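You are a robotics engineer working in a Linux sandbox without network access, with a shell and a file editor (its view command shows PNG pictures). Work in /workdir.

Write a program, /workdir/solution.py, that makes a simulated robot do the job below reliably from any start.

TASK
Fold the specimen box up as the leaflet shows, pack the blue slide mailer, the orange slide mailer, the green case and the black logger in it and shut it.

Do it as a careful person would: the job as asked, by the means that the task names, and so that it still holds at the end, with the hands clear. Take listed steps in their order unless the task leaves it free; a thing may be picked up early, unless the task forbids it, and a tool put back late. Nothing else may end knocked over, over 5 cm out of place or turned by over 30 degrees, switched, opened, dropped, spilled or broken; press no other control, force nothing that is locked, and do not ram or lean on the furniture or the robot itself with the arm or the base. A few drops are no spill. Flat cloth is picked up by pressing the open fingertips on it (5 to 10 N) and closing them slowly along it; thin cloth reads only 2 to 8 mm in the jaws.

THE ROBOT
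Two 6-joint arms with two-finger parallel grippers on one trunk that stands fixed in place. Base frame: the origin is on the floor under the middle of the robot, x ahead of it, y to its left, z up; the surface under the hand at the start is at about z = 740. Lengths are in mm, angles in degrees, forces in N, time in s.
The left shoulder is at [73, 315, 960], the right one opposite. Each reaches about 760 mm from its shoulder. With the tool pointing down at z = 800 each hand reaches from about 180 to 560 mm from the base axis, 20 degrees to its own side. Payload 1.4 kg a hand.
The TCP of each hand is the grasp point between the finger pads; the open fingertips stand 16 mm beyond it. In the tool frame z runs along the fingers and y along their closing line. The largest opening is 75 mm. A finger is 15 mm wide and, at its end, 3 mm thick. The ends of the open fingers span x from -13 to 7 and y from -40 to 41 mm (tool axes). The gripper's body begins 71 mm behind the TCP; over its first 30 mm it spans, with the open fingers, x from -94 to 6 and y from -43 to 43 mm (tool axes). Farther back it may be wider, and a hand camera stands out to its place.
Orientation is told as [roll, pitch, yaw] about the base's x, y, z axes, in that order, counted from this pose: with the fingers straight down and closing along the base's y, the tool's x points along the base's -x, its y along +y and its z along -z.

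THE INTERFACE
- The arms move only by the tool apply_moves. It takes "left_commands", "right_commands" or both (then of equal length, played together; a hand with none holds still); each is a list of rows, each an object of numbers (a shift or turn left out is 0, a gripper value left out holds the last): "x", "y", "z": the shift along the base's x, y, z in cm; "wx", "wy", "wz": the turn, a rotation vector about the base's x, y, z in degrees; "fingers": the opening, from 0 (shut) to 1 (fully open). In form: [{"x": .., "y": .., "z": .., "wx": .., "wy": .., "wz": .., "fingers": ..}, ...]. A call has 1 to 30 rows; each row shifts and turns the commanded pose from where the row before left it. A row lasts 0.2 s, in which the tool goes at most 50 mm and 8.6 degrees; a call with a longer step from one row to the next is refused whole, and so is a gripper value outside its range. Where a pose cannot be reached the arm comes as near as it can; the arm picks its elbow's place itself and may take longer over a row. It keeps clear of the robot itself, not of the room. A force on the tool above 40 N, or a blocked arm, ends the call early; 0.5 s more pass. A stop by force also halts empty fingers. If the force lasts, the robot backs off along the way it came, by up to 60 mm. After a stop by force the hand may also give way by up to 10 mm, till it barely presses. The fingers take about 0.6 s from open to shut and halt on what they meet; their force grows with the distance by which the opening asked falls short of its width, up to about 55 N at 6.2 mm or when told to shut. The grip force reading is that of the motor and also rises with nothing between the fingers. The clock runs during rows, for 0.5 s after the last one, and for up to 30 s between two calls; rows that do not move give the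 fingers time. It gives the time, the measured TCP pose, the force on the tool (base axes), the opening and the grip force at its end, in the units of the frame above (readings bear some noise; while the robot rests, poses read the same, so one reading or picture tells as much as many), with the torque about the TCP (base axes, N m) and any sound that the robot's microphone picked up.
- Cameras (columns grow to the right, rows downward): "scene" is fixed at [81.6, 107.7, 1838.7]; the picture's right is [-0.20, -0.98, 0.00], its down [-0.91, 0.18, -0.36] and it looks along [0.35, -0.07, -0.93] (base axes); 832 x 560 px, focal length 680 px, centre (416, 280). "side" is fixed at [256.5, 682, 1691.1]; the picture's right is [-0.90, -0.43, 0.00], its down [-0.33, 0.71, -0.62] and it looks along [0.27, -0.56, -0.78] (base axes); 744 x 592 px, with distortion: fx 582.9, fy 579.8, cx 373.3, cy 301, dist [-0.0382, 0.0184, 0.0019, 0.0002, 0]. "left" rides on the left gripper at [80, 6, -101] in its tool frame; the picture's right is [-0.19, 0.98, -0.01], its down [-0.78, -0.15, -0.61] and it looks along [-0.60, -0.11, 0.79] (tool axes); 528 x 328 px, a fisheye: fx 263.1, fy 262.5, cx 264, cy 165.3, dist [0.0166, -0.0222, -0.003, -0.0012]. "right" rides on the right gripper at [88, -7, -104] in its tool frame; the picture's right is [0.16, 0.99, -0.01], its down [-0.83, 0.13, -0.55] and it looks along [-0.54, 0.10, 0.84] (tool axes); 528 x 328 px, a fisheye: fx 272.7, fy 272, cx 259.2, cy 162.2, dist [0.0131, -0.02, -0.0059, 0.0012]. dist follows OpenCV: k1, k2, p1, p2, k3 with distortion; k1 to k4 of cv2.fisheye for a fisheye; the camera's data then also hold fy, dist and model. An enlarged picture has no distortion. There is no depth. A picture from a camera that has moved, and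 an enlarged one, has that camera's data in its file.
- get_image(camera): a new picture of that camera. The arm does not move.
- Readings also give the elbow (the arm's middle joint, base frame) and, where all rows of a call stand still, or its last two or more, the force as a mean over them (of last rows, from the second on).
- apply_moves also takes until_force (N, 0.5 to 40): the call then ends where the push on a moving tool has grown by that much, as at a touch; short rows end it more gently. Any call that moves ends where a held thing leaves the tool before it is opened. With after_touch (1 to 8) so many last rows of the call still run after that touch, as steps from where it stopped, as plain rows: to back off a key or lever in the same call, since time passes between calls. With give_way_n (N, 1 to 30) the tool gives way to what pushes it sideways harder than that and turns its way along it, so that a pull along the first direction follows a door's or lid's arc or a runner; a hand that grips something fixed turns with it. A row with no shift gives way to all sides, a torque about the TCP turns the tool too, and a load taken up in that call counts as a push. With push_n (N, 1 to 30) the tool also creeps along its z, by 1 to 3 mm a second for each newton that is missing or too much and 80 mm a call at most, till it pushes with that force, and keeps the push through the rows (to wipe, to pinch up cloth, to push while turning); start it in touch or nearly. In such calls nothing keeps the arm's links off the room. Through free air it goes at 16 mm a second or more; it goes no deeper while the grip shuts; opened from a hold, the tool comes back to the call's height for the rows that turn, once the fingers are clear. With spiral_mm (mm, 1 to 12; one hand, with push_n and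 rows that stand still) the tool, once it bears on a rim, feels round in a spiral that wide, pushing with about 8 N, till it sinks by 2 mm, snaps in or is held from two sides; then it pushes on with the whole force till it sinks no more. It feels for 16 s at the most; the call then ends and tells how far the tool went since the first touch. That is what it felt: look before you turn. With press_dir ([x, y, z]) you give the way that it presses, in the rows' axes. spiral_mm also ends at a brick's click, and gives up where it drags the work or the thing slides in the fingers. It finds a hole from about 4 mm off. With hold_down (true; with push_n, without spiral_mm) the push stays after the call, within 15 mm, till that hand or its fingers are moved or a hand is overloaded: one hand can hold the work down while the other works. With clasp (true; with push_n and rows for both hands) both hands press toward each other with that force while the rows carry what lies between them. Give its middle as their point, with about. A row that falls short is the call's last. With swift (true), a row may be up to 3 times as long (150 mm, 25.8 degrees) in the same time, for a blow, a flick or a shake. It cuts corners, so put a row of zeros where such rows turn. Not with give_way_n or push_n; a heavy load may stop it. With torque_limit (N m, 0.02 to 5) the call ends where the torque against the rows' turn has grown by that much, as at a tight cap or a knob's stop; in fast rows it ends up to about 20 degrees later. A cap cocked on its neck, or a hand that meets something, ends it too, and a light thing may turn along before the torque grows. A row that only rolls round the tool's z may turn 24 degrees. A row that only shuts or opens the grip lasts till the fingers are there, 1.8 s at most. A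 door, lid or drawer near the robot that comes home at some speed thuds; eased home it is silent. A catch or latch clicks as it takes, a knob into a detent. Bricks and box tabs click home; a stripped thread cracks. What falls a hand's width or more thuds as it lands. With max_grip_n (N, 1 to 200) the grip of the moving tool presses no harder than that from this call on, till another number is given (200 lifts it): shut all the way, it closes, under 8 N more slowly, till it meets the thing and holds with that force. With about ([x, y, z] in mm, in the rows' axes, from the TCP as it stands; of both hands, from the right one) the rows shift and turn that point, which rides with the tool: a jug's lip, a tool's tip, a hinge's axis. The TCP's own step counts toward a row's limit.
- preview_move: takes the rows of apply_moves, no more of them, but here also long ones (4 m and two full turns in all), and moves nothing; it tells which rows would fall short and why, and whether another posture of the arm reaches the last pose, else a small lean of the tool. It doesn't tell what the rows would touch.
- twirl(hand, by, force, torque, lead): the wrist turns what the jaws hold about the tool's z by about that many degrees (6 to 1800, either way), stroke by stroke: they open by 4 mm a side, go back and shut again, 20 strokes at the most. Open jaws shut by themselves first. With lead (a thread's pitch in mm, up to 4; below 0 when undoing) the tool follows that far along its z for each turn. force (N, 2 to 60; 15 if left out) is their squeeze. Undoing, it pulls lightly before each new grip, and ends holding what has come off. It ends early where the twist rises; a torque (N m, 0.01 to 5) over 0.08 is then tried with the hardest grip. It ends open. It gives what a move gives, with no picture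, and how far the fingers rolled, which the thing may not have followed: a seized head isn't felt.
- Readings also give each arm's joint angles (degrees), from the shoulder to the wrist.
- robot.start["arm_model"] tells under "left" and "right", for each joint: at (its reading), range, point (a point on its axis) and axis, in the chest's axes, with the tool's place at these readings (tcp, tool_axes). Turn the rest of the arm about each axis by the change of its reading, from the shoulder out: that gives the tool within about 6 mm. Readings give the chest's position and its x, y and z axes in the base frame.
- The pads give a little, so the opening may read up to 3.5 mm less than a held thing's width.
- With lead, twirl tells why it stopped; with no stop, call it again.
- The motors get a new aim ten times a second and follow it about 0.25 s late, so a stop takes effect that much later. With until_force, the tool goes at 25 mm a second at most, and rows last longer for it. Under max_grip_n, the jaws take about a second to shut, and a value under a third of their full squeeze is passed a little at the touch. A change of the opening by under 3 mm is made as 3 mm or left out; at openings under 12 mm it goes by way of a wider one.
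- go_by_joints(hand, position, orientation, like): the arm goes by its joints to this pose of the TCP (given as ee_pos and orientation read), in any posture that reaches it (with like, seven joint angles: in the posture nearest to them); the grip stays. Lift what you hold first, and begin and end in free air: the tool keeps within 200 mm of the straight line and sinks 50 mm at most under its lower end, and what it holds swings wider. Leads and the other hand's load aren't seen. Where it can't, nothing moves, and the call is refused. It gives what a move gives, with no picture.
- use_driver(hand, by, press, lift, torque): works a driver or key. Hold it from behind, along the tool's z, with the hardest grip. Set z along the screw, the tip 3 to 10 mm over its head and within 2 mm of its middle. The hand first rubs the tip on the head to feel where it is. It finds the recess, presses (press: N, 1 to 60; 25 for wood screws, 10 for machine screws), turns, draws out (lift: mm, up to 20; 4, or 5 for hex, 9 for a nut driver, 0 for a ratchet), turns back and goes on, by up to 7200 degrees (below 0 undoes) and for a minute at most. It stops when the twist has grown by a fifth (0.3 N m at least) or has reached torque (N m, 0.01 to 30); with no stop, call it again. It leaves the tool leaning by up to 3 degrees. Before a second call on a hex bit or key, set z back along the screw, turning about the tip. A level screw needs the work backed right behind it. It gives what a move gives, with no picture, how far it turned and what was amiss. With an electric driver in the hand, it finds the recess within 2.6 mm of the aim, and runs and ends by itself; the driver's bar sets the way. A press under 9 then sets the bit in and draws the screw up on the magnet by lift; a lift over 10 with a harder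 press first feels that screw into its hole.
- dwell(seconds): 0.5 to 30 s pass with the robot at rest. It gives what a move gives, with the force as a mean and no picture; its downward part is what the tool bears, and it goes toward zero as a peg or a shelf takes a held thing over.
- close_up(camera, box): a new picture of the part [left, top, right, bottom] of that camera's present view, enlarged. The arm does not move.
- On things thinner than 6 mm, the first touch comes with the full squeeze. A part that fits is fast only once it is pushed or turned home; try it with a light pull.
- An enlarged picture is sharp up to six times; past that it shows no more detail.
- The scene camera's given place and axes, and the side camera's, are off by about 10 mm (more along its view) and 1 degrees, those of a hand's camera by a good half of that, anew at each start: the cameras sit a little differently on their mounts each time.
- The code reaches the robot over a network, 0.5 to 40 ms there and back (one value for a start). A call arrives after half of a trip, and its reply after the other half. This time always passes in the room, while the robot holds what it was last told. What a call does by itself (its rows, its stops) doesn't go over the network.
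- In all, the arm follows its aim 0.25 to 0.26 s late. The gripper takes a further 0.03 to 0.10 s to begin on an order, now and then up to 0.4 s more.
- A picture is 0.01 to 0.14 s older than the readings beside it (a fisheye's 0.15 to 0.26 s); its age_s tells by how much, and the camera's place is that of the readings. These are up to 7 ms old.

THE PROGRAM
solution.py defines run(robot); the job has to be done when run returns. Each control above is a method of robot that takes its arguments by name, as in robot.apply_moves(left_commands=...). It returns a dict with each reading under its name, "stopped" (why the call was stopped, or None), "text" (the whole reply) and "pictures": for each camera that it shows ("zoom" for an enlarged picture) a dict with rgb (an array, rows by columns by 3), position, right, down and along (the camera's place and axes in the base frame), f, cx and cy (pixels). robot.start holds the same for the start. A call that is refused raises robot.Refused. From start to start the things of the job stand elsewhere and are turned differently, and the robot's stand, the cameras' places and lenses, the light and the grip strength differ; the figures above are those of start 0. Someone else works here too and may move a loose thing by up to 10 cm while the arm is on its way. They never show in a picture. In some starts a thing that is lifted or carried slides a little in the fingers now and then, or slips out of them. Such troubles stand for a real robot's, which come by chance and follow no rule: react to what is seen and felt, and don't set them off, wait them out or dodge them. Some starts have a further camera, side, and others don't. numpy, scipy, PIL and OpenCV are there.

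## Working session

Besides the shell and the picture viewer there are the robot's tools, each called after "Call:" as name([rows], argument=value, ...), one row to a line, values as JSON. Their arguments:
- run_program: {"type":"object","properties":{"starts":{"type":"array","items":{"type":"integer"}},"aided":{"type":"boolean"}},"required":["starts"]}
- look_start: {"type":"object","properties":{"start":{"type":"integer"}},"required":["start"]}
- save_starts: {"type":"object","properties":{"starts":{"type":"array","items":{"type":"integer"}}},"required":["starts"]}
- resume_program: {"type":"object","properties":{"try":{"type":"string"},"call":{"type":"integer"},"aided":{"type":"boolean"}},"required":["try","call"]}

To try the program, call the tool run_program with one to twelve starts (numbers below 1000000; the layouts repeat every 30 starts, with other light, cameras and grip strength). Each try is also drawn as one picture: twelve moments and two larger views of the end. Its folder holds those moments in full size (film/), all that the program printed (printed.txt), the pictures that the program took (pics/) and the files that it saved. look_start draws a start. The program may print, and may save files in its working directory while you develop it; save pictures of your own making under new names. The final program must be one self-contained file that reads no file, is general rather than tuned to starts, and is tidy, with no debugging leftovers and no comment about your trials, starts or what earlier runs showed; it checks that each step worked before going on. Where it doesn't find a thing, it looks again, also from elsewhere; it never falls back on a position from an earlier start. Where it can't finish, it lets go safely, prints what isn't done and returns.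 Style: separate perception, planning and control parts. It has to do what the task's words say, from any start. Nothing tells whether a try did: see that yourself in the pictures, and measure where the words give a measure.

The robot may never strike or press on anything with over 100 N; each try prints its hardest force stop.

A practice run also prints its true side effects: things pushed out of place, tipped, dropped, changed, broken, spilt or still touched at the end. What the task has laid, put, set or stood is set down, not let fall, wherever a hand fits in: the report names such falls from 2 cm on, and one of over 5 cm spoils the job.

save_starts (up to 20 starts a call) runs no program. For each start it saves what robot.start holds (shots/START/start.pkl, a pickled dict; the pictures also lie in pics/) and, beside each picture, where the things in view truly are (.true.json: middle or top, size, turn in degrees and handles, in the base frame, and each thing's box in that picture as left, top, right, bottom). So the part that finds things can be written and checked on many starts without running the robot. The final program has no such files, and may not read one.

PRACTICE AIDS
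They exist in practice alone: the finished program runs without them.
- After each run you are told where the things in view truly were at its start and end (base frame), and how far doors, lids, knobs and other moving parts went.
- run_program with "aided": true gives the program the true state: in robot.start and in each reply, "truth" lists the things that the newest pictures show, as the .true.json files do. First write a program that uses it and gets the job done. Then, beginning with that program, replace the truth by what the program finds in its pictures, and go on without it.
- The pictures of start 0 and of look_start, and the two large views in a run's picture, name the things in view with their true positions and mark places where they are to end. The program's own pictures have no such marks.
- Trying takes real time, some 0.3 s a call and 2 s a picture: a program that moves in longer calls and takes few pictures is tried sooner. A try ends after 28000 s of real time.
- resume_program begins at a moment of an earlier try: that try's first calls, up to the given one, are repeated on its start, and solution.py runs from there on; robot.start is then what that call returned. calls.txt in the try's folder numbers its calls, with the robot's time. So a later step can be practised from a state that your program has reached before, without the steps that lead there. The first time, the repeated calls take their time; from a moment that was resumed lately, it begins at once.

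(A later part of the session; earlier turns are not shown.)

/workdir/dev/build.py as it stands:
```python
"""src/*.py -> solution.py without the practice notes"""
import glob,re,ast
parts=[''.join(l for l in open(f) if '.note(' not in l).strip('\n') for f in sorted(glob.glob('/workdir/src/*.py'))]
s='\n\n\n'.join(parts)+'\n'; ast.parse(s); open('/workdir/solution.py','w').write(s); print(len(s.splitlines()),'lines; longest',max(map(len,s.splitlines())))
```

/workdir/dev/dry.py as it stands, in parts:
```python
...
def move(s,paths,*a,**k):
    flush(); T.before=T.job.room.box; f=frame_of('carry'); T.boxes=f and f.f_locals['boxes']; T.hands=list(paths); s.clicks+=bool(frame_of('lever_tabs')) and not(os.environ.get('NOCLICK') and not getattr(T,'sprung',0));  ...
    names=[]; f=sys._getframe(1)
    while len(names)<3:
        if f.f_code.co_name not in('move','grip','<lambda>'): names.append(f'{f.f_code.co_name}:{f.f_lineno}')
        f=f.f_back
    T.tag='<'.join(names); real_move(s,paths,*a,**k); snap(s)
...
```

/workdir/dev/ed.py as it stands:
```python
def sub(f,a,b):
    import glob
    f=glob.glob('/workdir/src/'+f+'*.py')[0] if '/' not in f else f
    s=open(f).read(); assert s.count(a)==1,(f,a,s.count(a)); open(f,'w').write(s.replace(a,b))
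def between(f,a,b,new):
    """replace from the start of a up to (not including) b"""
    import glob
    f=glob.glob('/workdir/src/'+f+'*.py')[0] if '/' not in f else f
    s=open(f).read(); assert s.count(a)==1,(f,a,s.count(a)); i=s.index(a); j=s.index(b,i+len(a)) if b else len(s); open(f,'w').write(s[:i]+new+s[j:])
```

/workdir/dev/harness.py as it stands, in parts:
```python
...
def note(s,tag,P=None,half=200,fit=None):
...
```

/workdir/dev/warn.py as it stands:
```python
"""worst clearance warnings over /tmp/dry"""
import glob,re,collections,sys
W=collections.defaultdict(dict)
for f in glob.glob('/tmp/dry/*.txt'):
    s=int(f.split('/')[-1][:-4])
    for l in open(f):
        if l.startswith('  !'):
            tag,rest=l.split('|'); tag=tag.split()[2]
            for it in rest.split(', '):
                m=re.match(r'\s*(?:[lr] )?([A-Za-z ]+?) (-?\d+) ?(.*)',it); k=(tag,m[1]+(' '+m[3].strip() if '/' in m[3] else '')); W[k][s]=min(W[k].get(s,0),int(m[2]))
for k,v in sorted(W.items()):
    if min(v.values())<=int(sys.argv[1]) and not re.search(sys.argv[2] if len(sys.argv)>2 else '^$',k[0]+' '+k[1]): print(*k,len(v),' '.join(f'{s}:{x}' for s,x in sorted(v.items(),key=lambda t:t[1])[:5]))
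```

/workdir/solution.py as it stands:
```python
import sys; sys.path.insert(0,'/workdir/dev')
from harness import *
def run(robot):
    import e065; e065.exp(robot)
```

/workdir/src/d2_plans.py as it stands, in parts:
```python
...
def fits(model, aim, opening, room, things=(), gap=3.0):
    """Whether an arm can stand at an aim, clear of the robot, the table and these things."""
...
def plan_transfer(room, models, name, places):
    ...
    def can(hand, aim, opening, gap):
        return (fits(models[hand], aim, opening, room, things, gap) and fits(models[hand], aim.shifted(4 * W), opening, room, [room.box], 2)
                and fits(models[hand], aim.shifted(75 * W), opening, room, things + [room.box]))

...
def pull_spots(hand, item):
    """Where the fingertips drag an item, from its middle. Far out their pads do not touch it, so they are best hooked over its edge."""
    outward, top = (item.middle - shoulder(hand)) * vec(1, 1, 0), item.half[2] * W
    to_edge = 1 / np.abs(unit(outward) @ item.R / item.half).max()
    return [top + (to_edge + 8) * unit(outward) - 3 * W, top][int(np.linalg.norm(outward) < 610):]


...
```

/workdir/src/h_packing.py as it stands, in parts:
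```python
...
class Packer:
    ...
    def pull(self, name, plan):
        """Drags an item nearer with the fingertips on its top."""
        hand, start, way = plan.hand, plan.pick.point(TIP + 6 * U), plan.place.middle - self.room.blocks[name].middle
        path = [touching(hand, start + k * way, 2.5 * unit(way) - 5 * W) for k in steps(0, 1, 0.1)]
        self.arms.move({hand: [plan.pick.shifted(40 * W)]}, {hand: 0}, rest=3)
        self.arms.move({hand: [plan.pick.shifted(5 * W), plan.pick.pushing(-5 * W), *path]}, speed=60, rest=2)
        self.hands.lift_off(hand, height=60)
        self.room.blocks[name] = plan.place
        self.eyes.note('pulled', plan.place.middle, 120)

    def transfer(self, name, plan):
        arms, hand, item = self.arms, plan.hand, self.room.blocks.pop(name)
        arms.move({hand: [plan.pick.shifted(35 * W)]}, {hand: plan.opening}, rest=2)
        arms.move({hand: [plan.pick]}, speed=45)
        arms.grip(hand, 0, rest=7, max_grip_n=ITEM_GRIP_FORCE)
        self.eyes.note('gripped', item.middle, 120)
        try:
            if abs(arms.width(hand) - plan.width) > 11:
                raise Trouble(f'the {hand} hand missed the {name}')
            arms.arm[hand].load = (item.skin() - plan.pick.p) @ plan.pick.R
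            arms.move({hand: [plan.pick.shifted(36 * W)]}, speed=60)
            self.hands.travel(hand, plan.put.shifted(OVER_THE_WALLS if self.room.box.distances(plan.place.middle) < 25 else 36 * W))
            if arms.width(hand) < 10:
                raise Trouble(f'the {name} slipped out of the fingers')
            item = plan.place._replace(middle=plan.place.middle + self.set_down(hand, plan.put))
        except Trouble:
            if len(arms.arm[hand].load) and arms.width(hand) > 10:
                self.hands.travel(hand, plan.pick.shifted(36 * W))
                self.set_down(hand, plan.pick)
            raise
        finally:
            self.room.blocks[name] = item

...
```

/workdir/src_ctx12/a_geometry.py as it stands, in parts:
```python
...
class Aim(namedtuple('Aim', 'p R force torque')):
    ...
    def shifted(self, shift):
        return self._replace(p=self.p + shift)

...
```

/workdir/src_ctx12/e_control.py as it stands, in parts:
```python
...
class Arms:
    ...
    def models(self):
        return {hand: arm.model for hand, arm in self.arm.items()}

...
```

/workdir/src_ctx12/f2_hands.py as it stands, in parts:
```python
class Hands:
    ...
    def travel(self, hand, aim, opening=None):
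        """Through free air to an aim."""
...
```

```bash
cd /workdir; PYTHONPATH=dev python3 - <<'E'
from ed import *
sub('d2_',"(to_edge + 8)","(to_edge + 5)")
sub('h_',"        self.arms.move({hand: [plan.pick.shifted(40 * W)]}, {hand: 0}, rest=3)\n","        self.hands.travel(hand, plan.pick.shifted(40 * W), 0)\n")
sub('h_',"""        arms, hand, item = self.arms, plan.hand, self.room.blocks.pop(name)
        arms.move({hand: [plan.pick.shifted(35 * W)]}, {hand: plan.opening}, rest=2)
""","""        arms, hand = self.arms, plan.hand
        self.hands.travel(hand, plan.pick.shifted(35 * W), plan.opening)
""")
sub('h_',"""        self.eyes.note('gripped', item.middle, 120)
""","""        item = self.room.blocks.pop(name)
        self.eyes.note('gripped', item.middle, 120)
""")
E
sed -n 76,147p src/c_clearance.py; cd dev; timeout 560 ./dryall 2 99 >/dev/null 2>&1; ./sum | grep -v 's;== DONE;$' | cut -c1-250 | head; python3 warn.py -4 'crease.* flap$' | cut -c1-200 | head -20
```

```text
    def gap_to(self, thing, fine=True):
        centres, radii = self.balls(fine)
        return (thing.distances(centres) - radii).min()

    def gap_to_level(self, height, fingers=True):
        centres, radii = self.balls()
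        return (centres[:, 2] - radii)[fingers | (radii > 0)].min() - height


class Room:
    """What is known of the things around the arms."""

    def __init__(self):
        self.table = 740.0                      # height of the table top
        self.edge = None                        # a point on its near edge, and the way from there onto it
        self.box = None
        self.blocks = {}                        # the leaflet and the items, by name

    def inside_edge(self, points):
        return (points - self.edge[0]) @ self.edge[1]

    def gaps(self, posture, other):
        """For each obstacle, how much more room a travelling arm has than it needs."""
        gaps = [posture.gap_to_arm(other) - 28, posture.gap_to(PLATE, False) - 28, posture.gap_to_level(self.table) - 35]
        return np.array(gaps + [posture.gap_to(thing) - 20 for thing in (self.box, *self.blocks.values()) if thing is not None])


def parked(hand, wide=False):
    """A pose at the robot's side from which the arm does not hide the box, or with `wide`, the table."""
    x, y = (110, 540) if wide else (260, 420)
    point = vec(x, y * SIDE[hand], 935)
    return Aim.of(point, tool_axes(-W, vec(-1, 0 if wide else 0.6 * SIDE[hand], 0)))


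def joint_line(q0, q1, stride=1.0):
    count = int(np.ceil((np.abs(q1 - q0) / vec(4, 4, 4, 7, 7, 7)).max() / stride + 1e-6))
    return q0 + (q1 - q0) * np.linspace(0, 1, count + 1)[1:, None]


def free_path(model, q0, q1, gaps):
    """Joint angles along a way through free air, or None. Near its ends it may be as tight as they are."""
    def needed(q):
        return np.minimum(0, np.minimum(*(g - 3 + 0.5 * np.abs(q - end)[:3].max() for g, end in ends)))

    def clear(a, b):
        key = a.tobytes() + b.tobytes()
        if key not in known:
            known[key] = all((gaps(q) >= needed(q)).all() for q in chance.permutation(joint_line(a, b, 0.6)))
        return known[key]

    def retreats(q):
        aim = model.aim(q)
        inward = unit((shoulder(model.hand) - aim.p) * vec(1, 1, 0))
        found = [q]
        for back, up in ((0, 40), (60, 0), (0, 90), (70, 70), (0, 150)):
            options = (model.inverse(aim.backed(back).shifted(up * W + pull * inward)) for pull in (0, 30, 60))
            found += [there for there, reach in options if reach > 6][:1]
        return found

    def length(route):
        return sum(len(joint_line(a, b)) for a, b in zip(route, route[1:]))

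    known, ends, chance = {}, [(gaps(q0), q0), (gaps(q1), q1)], np.random.default_rng(0)
    rest = model.inverse(parked(model.hand))[0]
    pairs = [(a, b) for a in retreats(q0) for b in retreats(q1)]
    detours = (q0 + q1 + rest) / 3 + chance.normal(size=(60, 6)) * vec(20, 15, 15, 20, 20, 40)
    for middle in [[], [rest]] + [[q] for q in np.clip(detours, JOINT_LOW + 10, JOINT_HIGH - 10)]:
        for route in sorted(([q0, a, *middle, b, q1] for a, b in pairs), key=length):
            if all(clear(a, b) for a, b in zip(route, route[1:])):
                return np.vstack([joint_line(a, b) for a, b in zip(route, route[1:]) if a is not b])
    return None
raise_blank:125<fold_sides:78<achieve:98 Cplate 1 12:-6
set_down:112<transfer:94<bring:65 Cplate 1 12:-4
transfer:82<bring:65<pack:143 flap 2 15:-12 2:-3
transfer:90<bring:65<pack:143 flap 3 2:-7 0:-2 15:0
```

```bash
cd /workdir; PYTHONPATH=dev python3 - <<'E'
from ed import *
sub('d2_',"""                and fits(models[hand], aim.shifted(75 * W), opening, room, things + [room.box]))""","""                and all(fits(models[hand], aim.shifted(up * W), opening, room, things + [room.box]) for up in (75, 50, 25)))""")
E
cd dev; timeout 560 ./dryall 2 99 >/dev/null 2>&1; ./sum | grep -v 's;== DONE;$' | cut -c1-250 | head; python3 warn.py -4 'crease.* flap$' | cut -c1-200 | head -20; cd ..; python3 dev/build.py; wc -l solution.py; grep -n "note" solution.py | head -3
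```

```text
raise_blank:125<fold_sides:78<achieve:98 Cplate 1 12:-6
set_down:112<transfer:94<bring:65 Cplate 1 12:-4
2560 lines; longest 148
2560 solution.py
```

Call:
run_program(starts=[1110,1112,1113,1114,1116,1117,1120,1122,1124,1125])

```text
start 1110: the program ran to its end; ended at 1288 s after 579 calls; force stops 0; side effects: none; picture: runs/067_start1110/film.png
truly, at the start (base frame, mm): specimen box middle [473.0, -13.0, 741.0], turned -7.0 degrees; blue slide mailer middle [622.0, -324.0, 748.0], turned -24.0 degrees; specimen box inside top [473.0, -11.0, 743.0], turned -7.0 degrees; orange slide mailer middle [668.0, 454.0, 748.0], turned -146.0 degrees; green case middle [535.0, 404.0, 749.0], turned 144.0 degrees; black logger middle [449.0, 414.0, 748.0], turned -19.0 degrees; specimen box left side middle [356.0, 1.0, 741.0], turned to 0.0 degrees (shut 90.0, open 0.0); specimen box left front ear middle [344.0, -105.0, 741.0], turned to -0.0 degrees (shut 90.0, open 0.0); specimen box left back ear middle [369.0, 107.0, 741.0], turned to 0.0 degrees (shut 90.0, open 0.0); specimen box front wall middle [460.0, -119.0, 741.0], turned to -0.0 degrees (shut 90.0, open 0.0); specimen box wall top middle [456.0, -148.0, 741.0], turned to -0.0 degrees (shut 90.0, open 0.0); specimen box inner wall middle [453.0, -176.0, 741.0], turned to -0.0 degrees (shut 90.0, open 0.0); specimen box back wall middle [485.0, 94.0, 741.0], turned to -0.0 degrees (shut 90.0, open 0.0); specimen box left lid wing middle [392.0, 211.0, 741.0], turned to 0.0 degrees (shut 90.0, open 0.0); specimen box right side middle [589.0, -26.0, 741.0], turned to 0.0 degrees (shut 90.0, open 0.0); specimen box right front ear middle [576.0, -133.0, 741.0],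 turned to -0.0 degrees (shut 90.0, open 0.0)
truly, at the end (base frame, mm): specimen box middle [423.0, -3.0, 741.0], turned 1.0 degrees; blue slide mailer middle [457.0, 27.0, 751.0], turned 1.0 degrees; specimen box inside top [423.0, -1.0, 743.0], turned 1.0 degrees; orange slide mailer middle [456.0, -23.0, 751.0], turned -179.0 degrees; green case middle [376.0, 32.0, 752.0], turned -180.0 degrees; black logger middle [378.0, -25.0, 751.0], turned -89.0 degrees; specimen box left front ear middle [361.0, -82.0, 767.0], turned to 89.6 degrees (shut 90.0, open 0.0); specimen box left back ear middle [359.0, 75.0, 767.0], turned to 89.5 degrees (shut 90.0, open 0.0); specimen box wall top middle [424.0, -81.0, 793.0], turned to 88.5 degrees (shut 90.0, open 0.0); specimen box front wall middle [424.0, -85.0, 767.0], turned to 89.4 degrees (shut 90.0, open 0.0); specimen box inner wall middle [424.0, -77.0, 767.0], turned to 90.8 degrees (shut 90.0, open 0.0); specimen box back wall middle [422.0, 80.0, 767.0], turned to 87.7 degrees (shut 90.0, open 0.0); specimen box lid flap middle [424.0, -73.0, 765.0], turned to 84.8 degrees (shut 90.0, open 0.0)
truly, parts that move: specimen box left side turns from 90 (shut) to 0 (open) degrees: 0 at the start, 0 to 145.3 on the way, 89.7 at the end; specimen box left front ear turns from 90 (shut) to 0 (open) degrees: -0 at the start, -21.1 to 156.2 on the way, 89.6 at the end; specimen box left back ear turns from 90 (shut) to 0 (open) degrees: 0 at the start, -21.4 to 157.8 on the way, 89.5 at the end; specimen box front wall turns from 90 (shut) to 0 (open) degrees: -0 at the start, -0.6 to 90.5 on the way, 89.4 at the end; specimen box wall top turns from 90 (shut) to 0 (open) degrees: -0 at the start, -0.1 to 98.1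 on the way, 88.5 at the end; specimen box inner wall turns from 90 (shut) to 0 (open) degrees: -0 at the start, -0 to 108.7 on the way, 90.8 at the end; specimen box back wall turns from 90 (shut) to 0 (open) degrees: -0 at the start, -12.9 to 90.5 on the way, 87.7 at the end; specimen box left lid wing turns from 90 (shut) to 0 (open) degrees: 0 at the start, 0 to 154 on the way, 91.1 at the end
The box is folded, packed and shut.

start 1112: the program ran to its end; ended at 1364 s after 609 calls; force stops 0; side effects: none; picture: runs/067_start1112/film.png
truly, at the start (base frame, mm): specimen box middle [507.0, 16.0, 734.0], turned 15.0 degrees; blue slide mailer middle [467.0, 414.0, 742.0], turned -83.0 degrees; specimen box inside top [506.0, 17.0, 735.0], turned 15.0 degrees; orange slide mailer middle [644.0, 323.0, 742.0], turned 130.0 degrees; green case middle [719.0, -351.0, 741.0], turned -70.0 degrees; black logger middle [735.0, 429.0, 740.0], turned -14.0 degrees; specimen box lid flap middle [426.0, 312.0, 734.0], turned to 0.0 degrees (shut 90.0, open 0.0); specimen box lid middle [452.0, 218.0, 734.0], turned to -0.0 degrees (shut 90.0, open 0.0); specimen box left lid wing middle [348.0, 193.0, 734.0], turned to 0.0 degrees (shut 90.0, open 0.0); specimen box right lid wing middle [554.0, 249.0, 734.0], turned to 0.0 degrees (shut 90.0, open 0.0); specimen box left side middle [394.0, -15.0, 734.0], turned to -0.0 degrees (shut 90.0, open 0.0); specimen box back wall middle [479.0, 119.0, 734.0], turned to -0.0 degrees (shut 90.0, open 0.0); specimen box left back ear middle [366.0, 88.0, 734.0], turned to 0.0 degrees (shut 90.0, open 0.0); specimen box left front ear middle [422.0, -119.0, 734.0], turned to -0.0 degrees (shut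 90.0, open 0.0); specimen box right back ear middle [592.0, 149.0, 734.0], turned to 0.0 degrees (shut 90.0, open 0.0); specimen box front wall middle [535.0, -88.0, 734.0], turned to -0.0 degrees (shut 90.0, open 0.0)
truly, at the end (base frame, mm): specimen box middle [472.0, 1.0, 734.0], turned 1.0 degrees; blue slide mailer middle [498.0, 34.0, 745.0], turned 0.0 degrees; specimen box inside top [472.0, 3.0, 735.0], turned 1.0 degrees; orange slide mailer middle [489.0, -20.0, 745.0], turned 180.0 degrees; green case middle [420.0, 29.0, 744.0], turned 2.0 degrees; black logger middle [426.0, -20.0, 743.0], turned -90.0 degrees; specimen box left back ear middle [407.0, 78.0, 759.0], turned to 89.5 degrees (shut 90.0, open 0.0); specimen box left front ear middle [411.0, -78.0, 759.0], turned to 89.6 degrees (shut 90.0, open 0.0); specimen box wall top middle [473.0, -77.0, 785.0], turned to 85.0 degrees (shut 90.0, open 0.0); specimen box back wall middle [470.0, 84.0, 759.0], turned to 87.7 degrees (shut 90.0, open 0.0); specimen box front wall middle [473.0, -81.0, 759.0], turned to 89.5 degrees (shut 90.0, open 0.0); specimen box inner wall middle [473.0, -74.0, 760.0], turned to 94.3 degrees (shut 90.0, open 0.0)
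truly, parts that move: specimen box lid flap turns from 90 (shut) to 0 (open) degrees: 0 at the start, -21.6 to 102 on the way, 84.8 at the end; specimen box lid turns from 90 (shut) to 0 (open) degrees: -0 at the start, -1.8 to 94.8 on the way, 94.8 at the end; specimen box left lid wing turns from 90 (shut) to 0 (open) degrees: 0 at the start, 0 to 153.4 on the way, 90.9 at the end; specimen box right lid wing turns from 90 (shut) to 0 (open) degrees: 0 at the start, 0 to 153.8 on the way, 91.1 at the end; specimen box left side turns from 90 (shut) to 0 (open) degrees: -0 at the start, -1.1 to 147.1 on the way, 89.7 at the end; specimen box back wall turns from 90 (shut) to 0 (open) degrees: -0 at the start, -12.3 to 90.5 on the way, 87.7 at the end; specimen box left back ear turns from 90 (shut) to 0 (open) degrees: 0 at the start, -26.7 to 157.8 on the way, 89.5 at the end; specimen box left front ear turns from 90 (shut) to 0 (open) degrees: -0 at the start, -26.3 to 156.9 on the way, 89.6 at the end
The box is folded, packed and shut.

start 1113: the program ran to its end; ended at 1359 s after 633 calls; force stops 0; side effects: none; picture: runs/067_start1113/film.png
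truly, at the start (base frame, mm): specimen box middle [494.0, 267.0, 735.0], turned 148.0 degrees; blue slide mailer middle [421.0, 572.0, 742.0], turned 172.0 degrees; specimen box inside top [494.0, 265.0, 736.0], turned 148.0 degrees; orange slide mailer middle [615.0, 538.0, 742.0], turned 150.0 degrees; green case middle [413.0, -144.0, 743.0], turned 61.0 degrees; black logger middle [406.0, 480.0, 741.0], turned -114.0 degrees; specimen box lid flap middle [334.0, 5.0, 735.0], turned to 0.0 degrees (shut 90.0, open 0.0); specimen box right lid wing middle [292.0, 141.0, 735.0], turned to 0.0 degrees (shut 90.0, open 0.0); specimen box lid middle [385.0, 88.0, 735.0], turned to 0.0 degrees (shut 90.0, open 0.0); specimen box right side middle [395.0, 328.0, 735.0], turned to 0.0 degrees (shut 90.0, open 0.0); specimen box right front ear middle [451.0, 420.0, 735.0], turned to -0.0 degrees (shut 90.0, open 0.0); specimen box left lid wing middle [474.0, 30.0, 735.0], turned to 0.0 degrees (shut 90.0, open 0.0); specimen box right back ear middle [339.0, 237.0, 735.0], turned to 0.0 degrees (shut 90.0, open 0.0); specimen box back wall middle [438.0, 175.0, 735.0], turned to -0.0 degrees (shut 90.0, open 0.0); specimen box front wall middle [551.0, 358.0, 735.0], turned to -0.0 degrees (shut 90.0, open 0.0); specimen box left back ear middle [538.0, 115.0, 735.0], turned to 0.0 degrees (shut 90.0, open 0.0)
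truly, at the end (base frame, mm): specimen box middle [395.0, 6.0, 735.0], turned 180.0 degrees; blue slide mailer middle [425.0, -21.0, 745.0], turned 180.0 degrees; specimen box inside top [395.0, 4.0, 736.0], turned 180.0 degrees; orange slide mailer middle [423.0, 31.0, 745.0], turned 180.0 degrees; green case middle [351.0, -26.0, 746.0], turned 0.0 degrees; black logger middle [352.0, 36.0, 744.0], turned 91.0 degrees; specimen box right front ear middle [332.0, 84.0, 760.0], turned to 89.6 degrees (shut 90.0, open 0.0); specimen box wall top middle [395.0, 84.0, 786.0], turned to 87.6 degrees (shut 90.0, open 0.0); specimen box right back ear middle [332.0, -73.0, 760.0], turned to 89.5 degrees (shut 90.0, open 0.0); specimen box front wall middle [395.0, 88.0, 760.0], turned to 89.4 degrees (shut 90.0, open 0.0); specimen box inner wall middle [395.0, 81.0, 761.0], turned to 91.7 degrees (shut 90.0, open 0.0); specimen box back wall middle [395.0, -77.0, 760.0], turned to 87.7 degrees (shut 90.0, open 0.0); specimen box lid flap middle [395.0, 76.0, 758.0], turned to 84.8 degrees (shut 90.0, open 0.0); specimen box left front ear middle [457.0, 84.0, 760.0], turned to 89.6 degrees (shut 90.0, open 0.0); specimen box left back ear middle [458.0, -73.0, 760.0], turned to 89.5 degrees (shut 90.0, open 0.0)
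truly, parts that move: specimen box lid flap turns from 90 (shut) to 0 (open) degrees: 0 at the start, -22.6 to 105.4 on the way, 84.8 at the end; specimen box right lid wing turns from 90 (shut) to 0 (open) degrees: 0 at the start, 0 to 157.5 on the way, 93.3 at the end; specimen box lid turns from 90 (shut) to 0 (open) degrees: 0 at the start, -1.8 to 94.8 on the way, 94.8 at the end; specimen box right side turns from 90 (shut) to 0 (open) degrees: 0 at the start, -0.1 to 146.2 on the way, 89.7 at the end; specimen box right front ear turns from 90 (shut) to 0 (open) degrees: -0 at the start, -23.5 to 156.1 on the way, 89.6 at the end; specimen box left lid wing turns from 90 (shut) to 0 (open) degrees: 0 at the start, 0 to 153.2 on the way, 90.8 at the end; specimen box right back ear turns from 90 (shut) to 0 (open) degrees: 0 at the start, -23.8 to 158.2 on the way, 89.5 at the end; specimen box back wall turns from 90 (shut) to 0 (open) degrees: -0 at the start, -11.7 to 90.2 on the way, 87.7 at the end
Trying to pack the blue slide mailer: a move ended early: stopped in row 4 (left hand): the held thing left the tool; the commanded pose is now the measured one.
The box is folded, packed and shut.

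start 1114: the program ran to its end; ended at 1242 s after 570 calls; force stops 0; side effects: none; picture: runs/067_start1114/film.png
truly, at the start (base frame, mm): specimen box middle [467.0, 82.0, 738.0], turned -153.0 degrees; blue slide mailer middle [403.0, 386.0, 745.0], turned 67.0 degrees; specimen box inside top [468.0, 81.0, 739.0], turned -153.0 degrees; orange slide mailer middle [571.0, 452.0, 745.0], turned 108.0 degrees; green case middle [590.0, 322.0, 746.0], turned -26.0 degrees; black logger middle [399.0, -261.0, 744.0], turned -50.0 degrees; specimen box right side middle [363.0, 29.0, 738.0], turned to 0.0 degrees (shut 90.0, open 0.0); specimen box inner wall middle [393.0, 229.0, 738.0], turned to -0.0 degrees (shut 90.0, open 0.0); specimen box right back ear middle [411.0, -66.0, 738.0], turned to 0.0 degrees (shut 90.0, open 0.0); specimen box right front ear middle [314.0, 125.0, 738.0], turned to -0.0 degrees (shut 90.0, open 0.0); specimen box wall top middle [406.0, 204.0, 738.0], turned to -0.0 degrees (shut 90.0, open 0.0); specimen box front wall middle [419.0, 178.0, 738.0], turned to -0.0 degrees (shut 90.0, open 0.0); specimen box left front ear middle [523.0, 231.0, 738.0], turned to -0.0 degrees (shut 90.0, open 0.0); specimen box right lid wing middle [468.0, -156.0, 738.0], turned to 0.0 degrees (shut 90.0, open 0.0); specimen box back wall middle [516.0, -14.0, 738.0], turned to -0.0 degrees (shut 90.0, open 0.0); specimen box lid middle [562.0, -105.0, 738.0], turned to 0.0 degrees (shut 90.0, open 0.0)
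truly, at the end (base frame, mm): specimen box middle [422.0, 2.0, 738.0], turned 180.0 degrees; blue slide mailer middle [449.0, -31.0, 748.0], turned 0.0 degrees; specimen box inside top [422.0, 0.0, 739.0], turned 180.0 degrees; orange slide mailer middle [446.0, 24.0, 748.0], turned -179.0 degrees; green case middle [370.0, -29.0, 749.0], turned -1.0 degrees; black logger middle [380.0, 24.0, 747.0], turned 91.0 degrees; specimen box wall top middle [422.0, 80.0, 789.0], turned to 87.0 degrees (shut 90.0, open 0.0); specimen box front wall middle [422.0, 83.0, 763.0], turned to 89.4 degrees (shut 90.0, open 0.0); specimen box inner wall middle [422.0, 76.0, 764.0], turned to 92.3 degrees (shut 90.0, open 0.0); specimen box back wall middle [422.0, -81.0, 763.0], turned to 87.7 degrees (shut 90.0, open 0.0); specimen box lid flap middle [422.0, 72.0, 761.0], turned to 84.8 degrees (shut 90.0, open 0.0); specimen box left front ear middle [484.0, 80.0, 763.0], turned to 89.6 degrees (shut 90.0, open 0.0)
truly, parts that move: specimen box right side turns from 90 (shut) to 0 (open) degrees: 0 at the start, -1.6 to 147.6 on the way, 89.7 at the end; specimen box inner wall turns from 90 (shut) to 0 (open) degrees: -0 at the start, -0 to 99.8 on the way, 92.3 at the end; specimen box right back ear turns from 90 (shut) to 0 (open) degrees: 0 at the start, -27.8 to 158.4 on the way, 89.5 at the end; specimen box right front ear turns from 90 (shut) to 0 (open) degrees: -0 at the start, -27.8 to 156.5 on the way, 89.6 at the end; specimen box wall top turns from 90 (shut) to 0 (open) degrees: -0 at the start, -0.1 to 97.9 on the way, 87 at the end; specimen box front wall turns from 90 (shut) to 0 (open) degrees: -0 at the start, -0.9 to 90.5 on the way, 89.4 at the end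; specimen box left front ear turns from 90 (shut) to 0 (open) degrees: -0 at the start, -22.8 to 158.2 on the way, 89.6 at the end; specimen box right lid wing turns from 90 (shut) to 0 (open) degrees: 0 at the start, 0 to 152.4 on the way, 90.1 at the end
The box is folded, packed and shut.

start 1116: the program ran to its end; ended at 1262 s after 580 calls; force stops 0; side effects: none; picture: runs/067_start1116/film.png
truly, at the start (base frame, mm): specimen box middle [535.0, 245.0, 733.0], turned 145.0 degrees; blue slide mailer middle [397.0, 530.0, 741.0], turned 67.0 degrees; specimen box inside top [534.0, 244.0, 734.0], turned 145.0 degrees; orange slide mailer middle [531.0, 522.0, 741.0], turned 70.0 degrees; green case middle [662.0, 496.0, 741.0], turned 16.0 degrees; black logger middle [437.0, -156.0, 740.0], turned 113.0 degrees; specimen box right lid wing middle [325.0, 133.0, 733.0], turned to 0.0 degrees (shut 90.0, open 0.0); specimen box lid flap middle [357.0, -5.0, 733.0], turned to 0.0 degrees (shut 90.0, open 0.0); specimen box lid middle [414.0, 74.0, 733.0], turned to 0.0 degrees (shut 90.0, open 0.0); specimen box right back ear middle [378.0, 226.0, 733.0], turned to 0.0 degrees (shut 90.0, open 0.0); specimen box right side middle [439.0, 313.0, 733.0], turned to 0.0 degrees (shut 90.0, open 0.0); specimen box back wall middle [473.0, 158.0, 733.0], turned to -0.0 degrees (shut 90.0, open 0.0); specimen box left lid wing middle [499.0, 10.0, 733.0], turned to 0.0 degrees (shut 90.0, open 0.0); specimen box right front ear middle [502.0, 400.0, 733.0], turned to -0.0 degrees (shut 90.0, open 0.0); specimen box left back ear middle [568.0, 90.0, 733.0], turned to 0.0 degrees (shut 90.0, open 0.0); specimen box front wall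 middle [597.0, 332.0, 733.0], turned to -0.0 degrees (shut 90.0, open 0.0)
truly, at the end (base frame, mm): specimen box middle [425.0, 6.0, 733.0], turned -179.0 degrees; blue slide mailer middle [455.0, -23.0, 744.0], turned 1.0 degrees; specimen box inside top [425.0, 4.0, 734.0], turned -179.0 degrees; orange slide mailer middle [446.0, 32.0, 744.0], turned 0.0 degrees; green case middle [380.0, -24.0, 744.0], turned 0.0 degrees; black logger middle [382.0, 28.0, 743.0], turned -89.0 degrees; specimen box right front ear middle [362.0, 84.0, 759.0], turned to 89.6 degrees (shut 90.0, open 0.0); specimen box wall top middle [424.0, 84.0, 784.0], turned to 86.6 degrees (shut 90.0, open 0.0); specimen box right back ear middle [363.0, -73.0, 759.0], turned to 89.5 degrees (shut 90.0, open 0.0); specimen box front wall middle [424.0, 88.0, 759.0], turned to 89.5 degrees (shut 90.0, open 0.0); specimen box inner wall middle [424.0, 81.0, 759.0], turned to 92.7 degrees (shut 90.0, open 0.0); specimen box back wall middle [426.0, -77.0, 759.0], turned to 87.7 degrees (shut 90.0, open 0.0); specimen box lid flap middle [424.0, 76.0, 756.0], turned to 84.8 degrees (shut 90.0, open 0.0)
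truly, parts that move: specimen box right lid wing turns from 90 (shut) to 0 (open) degrees: 0 at the start, 0 to 154.2 on the way, 91.4 at the end; specimen box lid flap turns from 90 (shut) to 0 (open) degrees: 0 at the start, -22.3 to 101.9 on the way, 84.8 at the end; specimen box lid turns from 90 (shut) to 0 (open) degrees: 0 at the start, -1.6 to 94.8 on the way, 94.8 at the end; specimen box right back ear turns from 90 (shut) to 0 (open) degrees: 0 at the start, -23.5 to 157.9 on the way, 89.5 at the end; specimen box right side turns from 90 (shut) to 0 (open) degrees: 0 at the start, -0.8 to 146 on the way, 89.7 at the end; specimen box back wall turns from 90 (shut) to 0 (open) degrees: -0 at the start, -7.6 to 90.5 on the way, 87.7 at the end; specimen box left lid wing turns from 90 (shut) to 0 (open) degrees: 0 at the start, 0 to 153.4 on the way, 91 at the end; specimen box right front ear turns from 90 (shut) to 0 (open) degrees: -0 at the start, -23.1 to 156.6 on the way, 89.6 at the end
The box is folded, packed and shut.

start 1117: the program ran to its end; ended at 1239 s after 568 calls; force stops 0; side effects: none; picture: runs/067_start1117/film.png
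truly, at the start (base frame, mm): specimen box middle [412.0, 131.0, 737.0], turned 143.0 degrees; blue slide mailer middle [508.0, 516.0, 744.0], turned 87.0 degrees; specimen box inside top [411.0, 130.0, 738.0], turned 143.0 degrees; orange slide mailer middle [390.0, -274.0, 744.0], turned 88.0 degrees; green case middle [589.0, 402.0, 745.0], turned 19.0 degrees; black logger middle [341.0, 456.0, 744.0], turned 32.0 degrees; specimen box lid middle [285.0, -36.0, 737.0], turned to -0.0 degrees (shut 90.0, open 0.0); specimen box right front ear middle [383.0, 287.0, 737.0], turned to -0.0 degrees (shut 90.0, open 0.0); specimen box right lid wing middle [198.0, 26.0, 737.0], turned to 0.0 degrees (shut 90.0, open 0.0); specimen box back wall middle [347.0, 46.0, 737.0], turned to -0.0 degrees (shut 90.0, open 0.0); specimen box lid flap middle [227.0, -114.0, 737.0], turned to 0.0 degrees (shut 90.0, open 0.0); specimen box right back ear middle [254.0, 117.0, 737.0], turned to 0.0 degrees (shut 90.0, open 0.0); specimen box left lid wing middle [368.0, -103.0, 737.0], turned to 0.0 degrees (shut 90.0, open 0.0); specimen box right side middle [318.0, 202.0, 737.0], turned to 0.0 degrees (shut 90.0, open 0.0); specimen box left back ear middle [440.0, -25.0, 737.0], turned to 0.0 degrees (shut 90.0, open 0.0); specimen box front wall middle [476.0, 217.0, 737.0], turned to -0.0 degrees (shut 90.0, open 0.0)
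truly, at the end (base frame, mm): specimen box middle [401.0, 3.0, 737.0], turned -179.0 degrees; blue slide mailer middle [426.0, -26.0, 747.0], turned 0.0 degrees; specimen box inside top [401.0, 1.0, 738.0], turned -179.0 degrees; orange slide mailer middle [429.0, 27.0, 747.0], turned -180.0 degrees; green case middle [355.0, -27.0, 748.0], turned 1.0 degrees; black logger middle [355.0, 31.0, 747.0], turned -89.0 degrees; specimen box right front ear middle [338.0, 81.0, 763.0], turned to 89.6 degrees (shut 90.0, open 0.0); specimen box right back ear middle [339.0, -76.0, 763.0], turned to 89.5 degrees (shut 90.0, open 0.0); specimen box wall top middle [400.0, 82.0, 788.0], turned to 85.3 degrees (shut 90.0, open 0.0); specimen box front wall middle [400.0, 85.0, 763.0], turned to 89.5 degrees (shut 90.0, open 0.0); specimen box back wall middle [402.0, -80.0, 763.0], turned to 87.7 degrees (shut 90.0, open 0.0); specimen box inner wall middle [400.0, 78.0, 763.0], turned to 93.9 degrees (shut 90.0, open 0.0); specimen box lid flap middle [400.0, 73.0, 760.0], turned to 84.8 degrees (shut 90.0, open 0.0); specimen box left front ear middle [462.0, 82.0, 763.0], turned to 89.6 degrees (shut 90.0, open 0.0); specimen box left back ear middle [465.0, -75.0, 763.0], turned to 89.5 degrees (shut 90.0, open 0.0)
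truly, parts that move: specimen box lid turns from 90 (shut) to 0 (open) degrees: -0 at the start, -1.8 to 94.8 on the way, 94.8 at the end; specimen box right front ear turns from 90 (shut) to 0 (open) degrees: -0 at the start, -24.2 to 155.9 on the way, 89.6 at the end; specimen box right lid wing turns from 90 (shut) to 0 (open) degrees: 0 at the start, 0 to 153.2 on the way, 90.6 at the end; specimen box back wall turns from 90 (shut) to 0 (open) degrees: -0 at the start, -11.3 to 90.5 on the way, 87.7 at the end; specimen box lid flap turns from 90 (shut) to 0 (open) degrees: 0 at the start, -19.5 to 102.3 on the way, 84.8 at the end; specimen box right back ear turns from 90 (shut) to 0 (open) degrees: 0 at the start, -24.6 to 158.2 on the way, 89.5 at the end; specimen box left lid wing turns from 90 (shut) to 0 (open) degrees: 0 at the start, 0 to 151.6 on the way, 89.7 at the end; specimen box right side turns from 90 (shut) to 0 (open) degrees: 0 at the start, -0.1 to 146.4 on the way, 89.7 at the end
The box is folded, packed and shut.

start 1120: the program ran to its end; ended at 1255 s after 588 calls; force stops 0; side effects: none; picture: runs/067_start1120/film.png
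truly, at the start (base frame, mm): specimen box middle [550.0, 119.0, 736.0], turned 163.0 degrees; blue slide mailer middle [552.0, 377.0, 744.0], turned -25.0 degrees; specimen box inside top [549.0, 117.0, 737.0], turned 163.0 degrees; orange slide mailer middle [414.0, 265.0, 744.0], turned -117.0 degrees; green case middle [502.0, -290.0, 743.0], turned -5.0 degrees; black logger middle [701.0, 517.0, 743.0], turned -123.0 degrees; specimen box right lid wing middle [385.0, -53.0, 736.0], turned to 0.0 degrees (shut 90.0, open 0.0); specimen box right back ear middle [406.0, 51.0, 736.0], turned to 0.0 degrees (shut 90.0, open 0.0); specimen box lid middle [488.0, -81.0, 736.0], turned to 0.0 degrees (shut 90.0, open 0.0); specimen box lid flap middle [459.0, -174.0, 736.0], turned to 0.0 degrees (shut 90.0, open 0.0); specimen box back wall middle [518.0, 16.0, 736.0], turned to -0.0 degrees (shut 90.0, open 0.0); specimen box right side middle [438.0, 153.0, 736.0], turned to 0.0 degrees (shut 90.0, open 0.0); specimen box left lid wing middle [589.0, -116.0, 736.0], turned to 0.0 degrees (shut 90.0, open 0.0); specimen box left back ear middle [630.0, -18.0, 736.0], turned to 0.0 degrees (shut 90.0, open 0.0); specimen box right front ear middle [470.0, 256.0, 736.0], turned to -0.0 degrees (shut 90.0, open 0.0)
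truly, at the end (base frame, mm): specimen box middle [427.0, -3.0, 736.0], turned 179.0 degrees; blue slide mailer middle [450.0, -34.0, 747.0], turned -1.0 degrees; specimen box inside top [427.0, -5.0, 737.0], turned 179.0 degrees; orange slide mailer middle [454.0, 19.0, 747.0], turned -1.0 degrees; green case middle [376.0, -40.0, 746.0], turned 180.0 degrees; black logger middle [383.0, 30.0, 746.0], turned 88.0 degrees; specimen box right back ear middle [363.0, -81.0, 762.0], turned to 89.5 degrees (shut 90.0, open 0.0); specimen box right front ear middle [366.0, 76.0, 762.0], turned to 89.6 degrees (shut 90.0, open 0.0); specimen box wall top middle [428.0, 76.0, 787.0], turned to 85.9 degrees (shut 90.0, open 0.0); specimen box back wall middle [426.0, -86.0, 762.0], turned to 87.7 degrees (shut 90.0, open 0.0); specimen box front wall middle [428.0, 79.0, 762.0], turned to 89.5 degrees (shut 90.0, open 0.0); specimen box inner wall middle [428.0, 72.0, 762.0], turned to 93.5 degrees (shut 90.0, open 0.0); specimen box lid flap middle [428.0, 67.0, 759.0], turned to 84.7 degrees (shut 90.0, open 0.0); specimen box left back ear middle [489.0, -82.0, 762.0], turned to 89.5 degrees (shut 90.0, open 0.0); specimen box left front ear middle [490.0, 75.0, 762.0], turned to 89.6 degrees (shut 90.0, open 0.0)
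truly, parts that move: specimen box right lid wing turns from 90 (shut) to 0 (open) degrees: 0 at the start, 0 to 153 on the way, 90.6 at the end; specimen box right back ear turns from 90 (shut) to 0 (open) degrees: 0 at the start, -22 to 158.3 on the way, 89.5 at the end; specimen box lid turns from 90 (shut) to 0 (open) degrees: 0 at the start, -2 to 94.8 on the way, 94.8 at the end; specimen box lid flap turns from 90 (shut) to 0 (open) degrees: 0 at the start, -20 to 102.2 on the way, 84.7 at the end; specimen box back wall turns from 90 (shut) to 0 (open) degrees: -0 at the start, -11.9 to 90.5 on the way, 87.7 at the end; specimen box right side turns from 90 (shut) to 0 (open) degrees: 0 at the start, -1.1 to 145.5 on the way, 89.7 at the end; specimen box left lid wing turns from 90 (shut) to 0 (open) degrees: 0 at the start, 0 to 150.8 on the way, 89.4 at the end; specimen box left back ear turns from 90 (shut) to 0 (open) degrees: 0 at the start, -23.7 to 157.7 on the way, 89.5 at the end
The box is folded, packed and shut.

start 1122: the program ran to its end; ended at 1266 s after 592 calls; force stops 0; side effects: none; picture: runs/067_start1122/film.png
truly, at the start (base frame, mm): specimen box middle [451.0, 144.0, 735.0], turned 8.0 degrees; blue slide mailer middle [399.0, -141.0, 743.0], turned -2.0 degrees; specimen box inside top [450.0, 145.0, 736.0], turned 8.0 degrees; orange slide mailer middle [352.0, 561.0, 743.0], turned 134.0 degrees; green case middle [585.0, 462.0, 742.0], turned -133.0 degrees; black logger middle [593.0, 306.0, 742.0], turned -53.0 degrees; specimen box left front ear middle [350.0, 21.0, 735.0], turned to -0.0 degrees (shut 90.0, open 0.0); specimen box left lid wing middle [315.0, 339.0, 735.0], turned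 to 0.0 degrees (shut 90.0, open 0.0); specimen box left side middle [335.0, 127.0, 735.0], turned to 0.0 degrees (shut 90.0, open 0.0); specimen box lid middle [421.0, 351.0, 735.0], turned to 0.0 degrees (shut 90.0, open 0.0); specimen box left back ear middle [320.0, 233.0, 735.0], turned to 0.0 degrees (shut 90.0, open 0.0); specimen box lid flap middle [407.0, 447.0, 735.0], turned to 0.0 degrees (shut 90.0, open 0.0); specimen box front wall middle [466.0, 38.0, 735.0], turned to -0.0 degrees (shut 90.0, open 0.0); specimen box wall top middle [470.0, 9.0, 735.0], turned to -0.0 degrees (shut 90.0, open 0.0); specimen box inner wall middle [474.0, -19.0, 735.0], turned to -0.0 degrees (shut 90.0, open 0.0); specimen box back wall middle [435.0, 250.0, 735.0], turned to -0.0 degrees (shut 90.0, open 0.0)
truly, at the end (base frame, mm): specimen box middle [397.0, 2.0, 735.0], turned 1.0 degrees; blue slide mailer middle [425.0, 33.0, 746.0], turned 2.0 degrees; specimen box inside top [397.0, 4.0, 736.0], turned 1.0 degrees; orange slide mailer middle [420.0, -17.0, 746.0], turned -178.0 degrees; green case middle [352.0, 40.0, 745.0], turned -178.0 degrees; black logger middle [352.0, -23.0, 745.0], turned 91.0 degrees; specimen box left front ear middle [336.0, -77.0, 760.0], turned to 89.6 degrees (shut 90.0, open 0.0); specimen box wall top middle [398.0, -76.0, 786.0], turned to 85.2 degrees (shut 90.0, open 0.0); specimen box left back ear middle [332.0, 79.0, 760.0], turned to 89.5 degrees (shut 90.0, open 0.0); specimen box front wall middle [399.0, -79.0, 760.0], turned to 89.5 degrees (shut 90.0, open 0.0); specimen box back wall middle [395.0, 85.0, 760.0], turned to 87.7 degrees (shut 90.0, open 0.0); specimen box inner wall middle [398.0, -72.0, 761.0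], turned to 94.1 degrees (shut 90.0, open 0.0); specimen box lid flap middle [398.0, -68.0, 758.0], turned to 84.8 degrees (shut 90.0, open 0.0); specimen box right back ear middle [458.0, 82.0, 760.0], turned to 89.5 degrees (shut 90.0, open 0.0)
truly, parts that move: specimen box left front ear turns from 90 (shut) to 0 (open) degrees: -0 at the start, -25.5 to 157.6 on the way, 89.6 at the end; specimen box left lid wing turns from 90 (shut) to 0 (open) degrees: 0 at the start, 0 to 153.4 on the way, 90.8 at the end; specimen box left side turns from 90 (shut) to 0 (open) degrees: 0 at the start, 0 to 146.9 on the way, 89.7 at the end; specimen box lid turns from 90 (shut) to 0 (open) degrees: 0 at the start, -1.9 to 94.8 on the way, 94.8 at the end; specimen box left back ear turns from 90 (shut) to 0 (open) degrees: 0 at the start, -25.9 to 157.6 on the way, 89.5 at the end; specimen box lid flap turns from 90 (shut) to 0 (open) degrees: 0 at the start, -21.5 to 101.2 on the way, 84.8 at the end; specimen box front wall turns from 90 (shut) to 0 (open) degrees: -0 at the start, -0.7 to 90.5 on the way, 89.5 at the end; specimen box wall top turns from 90 (shut) to 0 (open) degrees: -0 at the start, -0.1 to 98.2 on the way, 85.2 at the end
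Trying to pack the black logger: a move ended early: stopped in row 5 (left hand): the held thing left the tool; the commanded pose is now the measured one.
The box is folded, packed and shut.

start 1124: the program ran to its end; ended at 1489 s after 681 calls; force stops 0; side effects: none; picture: runs/067_start1124/film.png
truly, at the start (base frame, mm): specimen box middle [523.0, 47.0, 732.0], turned 124.0 degrees; blue slide mailer middle [703.0, 249.0, 740.0], turned 71.0 degrees; specimen box inside top [522.0, 46.0, 734.0], turned 124.0 degrees; orange slide mailer middle [642.0, 340.0, 740.0], turned 14.0 degrees; green case middle [495.0, 277.0, 740.0], turned 109.0 degrees; black logger middle [585.0, -337.0, 740.0], turned -23.0 degrees; specimen box lid middle [349.0, -70.0, 732.0], turned to -0.0 degrees (shut 90.0, open 0.0); specimen box lid flap middle [268.0, -124.0, 732.0], turned to -0.0 degrees (shut 90.0, open 0.0); specimen box left lid wing middle [406.0, -160.0, 732.0], turned to 0.0 degrees (shut 90.0, open 0.0); specimen box right lid wing middle [287.0, 17.0, 732.0], turned to 0.0 degrees (shut 90.0, open 0.0); specimen box back wall middle [434.0, -13.0, 732.0], turned to -0.0 degrees (shut 90.0, open 0.0); specimen box left back ear middle [500.0, -110.0, 732.0], turned to 0.0 degrees (shut 90.0, open 0.0); specimen box right back ear middle [369.0, 84.0, 732.0], turned to 0.0 degrees (shut 90.0, open 0.0); specimen box left side middle [588.0, -51.0, 732.0], turned to 0.0 degrees (shut 90.0, open 0.0); specimen box right side middle [458.0, 144.0, 732.0], turned to 0.0 degrees (shut 90.0, open 0.0); specimen box front wall middle [612.0, 106.0, 732.0], turned to -0.0 degrees (shut 90.0, open 0.0)
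truly, at the end (base frame, mm): specimen box middle [482.0, -14.0, 732.0], turned 176.0 degrees; blue slide mailer middle [506.0, -46.0, 743.0], turned -4.0 degrees; specimen box inside top [481.0, -15.0, 734.0], turned 176.0 degrees; orange slide mailer middle [505.0, 17.0, 743.0], turned -3.0 degrees; green case middle [433.0, -40.0, 743.0], turned 177.0 degrees; black logger middle [437.0, 24.0, 743.0], turned -94.0 degrees; specimen box right back ear middle [414.0, -88.0, 758.0], turned to 89.5 degrees (shut 90.0, open 0.0); specimen box back wall middle [476.0, -96.0, 758.0], turned to 87.7 degrees (shut 90.0, open 0.0)
truly, parts that move: specimen box lid turns from 90 (shut) to 0 (open) degrees: -0 at the start, -1.9 to 94.8 on the way, 94.8 at the end; specimen box lid flap turns from 90 (shut) to 0 (open) degrees: -0 at the start, -27.9 to 126.1 on the way, 84.9 at the end; specimen box left lid wing turns from 90 (shut) to 0 (open) degrees: 0 at the start, 0 to 153 on the way, 90.1 at the end; specimen box right lid wing turns from 90 (shut) to 0 (open) degrees: 0 at the start, 0 to 148.5 on the way, 88.3 at the end; specimen box back wall turns from 90 (shut) to 0 (open) degrees: -0 at the start, -10.3 to 90.8 on the way, 87.7 at the end; specimen box left back ear turns from 90 (shut) to 0 (open) degrees: 0 at the start, -25.8 to 158 on the way, 89.3 at the end; specimen box right back ear turns from 90 (shut) to 0 (open) degrees: 0 at the start, -27.8 to 157.7 on the way, 89.5 at the end; specimen box left side turns from 90 (shut) to 0 (open) degrees: 0 at the start, 0 to 146.8 on the way, 89.7 at the end
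The box is folded, packed and shut.

start 1125: the program ran to its end; ended at 1327 s after 609 calls; force stops 0; side effects: none; picture: runs/067_start1125/film.png
truly, at the start (base frame, mm): specimen box middle [526.0, 133.0, 745.0], turned 150.0 degrees; blue slide mailer middle [642.0, 377.0, 752.0], turned 156.0 degrees; specimen box inside top [525.0, 131.0, 746.0], turned 150.0 degrees; orange slide mailer middle [480.0, 414.0, 752.0], turned 92.0 degrees; green case middle [639.0, -274.0, 752.0], turned 55.0 degrees; black logger middle [349.0, 258.0, 752.0], turned 149.0 degrees; specimen box right lid wing middle [328.0, 1.0, 745.0], turned to 0.0 degrees (shut 90.0, open 0.0); specimen box lid flap middle [374.0, -134.0, 745.0], turned to 0.0 degrees (shut 90.0, open 0.0); specimen box lid middle [422.0, -49.0, 745.0], turned to 0.0 degrees (shut 90.0, open 0.0); specimen box right back ear middle [371.0, 98.0, 745.0], turned to 0.0 degrees (shut 90.0, open 0.0); specimen box back wall middle [472.0, 39.0, 745.0], turned to -0.0 degrees (shut 90.0, open 0.0); specimen box right side middle [424.0, 191.0, 745.0], turned to 0.0 degrees (shut 90.0, open 0.0); specimen box right front ear middle [477.0, 284.0, 745.0], turned to -0.0 degrees (shut 90.0, open 0.0); specimen box left lid wing middle [513.0, -105.0, 745.0], turned to 0.0 degrees (shut 90.0, open 0.0); specimen box left back ear middle [574.0, -18.0, 745.0], turned to 0.0 degrees (shut 90.0, open 0.0); specimen box front wall middle [579.0, 226.0, 745.0], turned to -0.0 degrees (shut 90.0, open 0.0)
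truly, at the end (base frame, mm): specimen box middle [410.0, 7.0, 745.0], turned 179.0 degrees; blue slide mailer middle [445.0, -23.0, 755.0], turned 177.0 degrees; specimen box inside top [410.0, 5.0, 746.0], turned 179.0 degrees; orange slide mailer middle [433.0, 33.0, 755.0], turned 178.0 degrees; green case middle [374.0, -22.0, 755.0], turned -1.0 degrees; black logger middle [368.0, 36.0, 755.0], turned 88.0 degrees; specimen box right front ear middle [350.0, 87.0, 771.0], turned to 89.6 degrees (shut 90.0, open 0.0); specimen box wall top middle [412.0, 85.0, 796.0], turned to 88.7 degrees (shut 90.0, open 0.0); specimen box right back ear middle [345.0, -70.0, 771.0], turned to 89.5 degrees (shut 90.0, open 0.0); specimen box front wall middle [412.0, 89.0, 771.0], turned to 89.5 degrees (shut 90.0, open 0.0); specimen box inner wall middle [412.0, 82.0, 771.0], turned to 91.8 degrees (shut 90.0, open 0.0); specimen box back wall middle [408.0, -76.0, 771.0], turned to 87.6 degrees (shut 90.0, open 0.0); specimen box lid flap middle [412.0, 77.0, 769.0], turned to 83.6 degrees (shut 90.0, open 0.0); specimen box left front ear middle [474.0, 84.0, 771.0], turned to 89.6 degrees (shut 90.0, open 0.0); specimen box left back ear middle [471.0, -73.0, 771.0], turned to 89.5 degrees (shut 90.0, open 0.0)
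truly, parts that move: specimen box right lid wing turns from 90 (shut) to 0 (open) degrees: 0 at the start, 0 to 152.3 on the way, 90.4 at the end; specimen box lid flap turns from 90 (shut) to 0 (open) degrees: 0 at the start, -16.8 to 101.4 on the way, 83.6 at the end; specimen box lid turns from 90 (shut) to 0 (open) degrees: 0 at the start, -2.1 to 94.6 on the way, 94.6 at the end; specimen box right back ear turns from 90 (shut) to 0 (open) degrees: 0 at the start, -27.6 to 158.8 on the way, 89.5 at the end; specimen box back wall turns from 90 (shut) to 0 (open) degrees: -0 at the start, -12.7 to 89.7 on the way, 87.6 at the end; specimen box right side turns from 90 (shut) to 0 (open) degrees: 0 at the start, -0.9 to 147.4 on the way, 89.7 at the end; specimen box right front ear turns from 90 (shut) to 0 (open) degrees: -0 at the start, -27.2 to 157.6 on the way, 89.6 at the end; specimen box left lid wing turns from 90 (shut) to 0 (open) degrees: 0 at the start, 0 to 154.1 on the way, 91.2 at the end
The box is folded, packed and shut.
```

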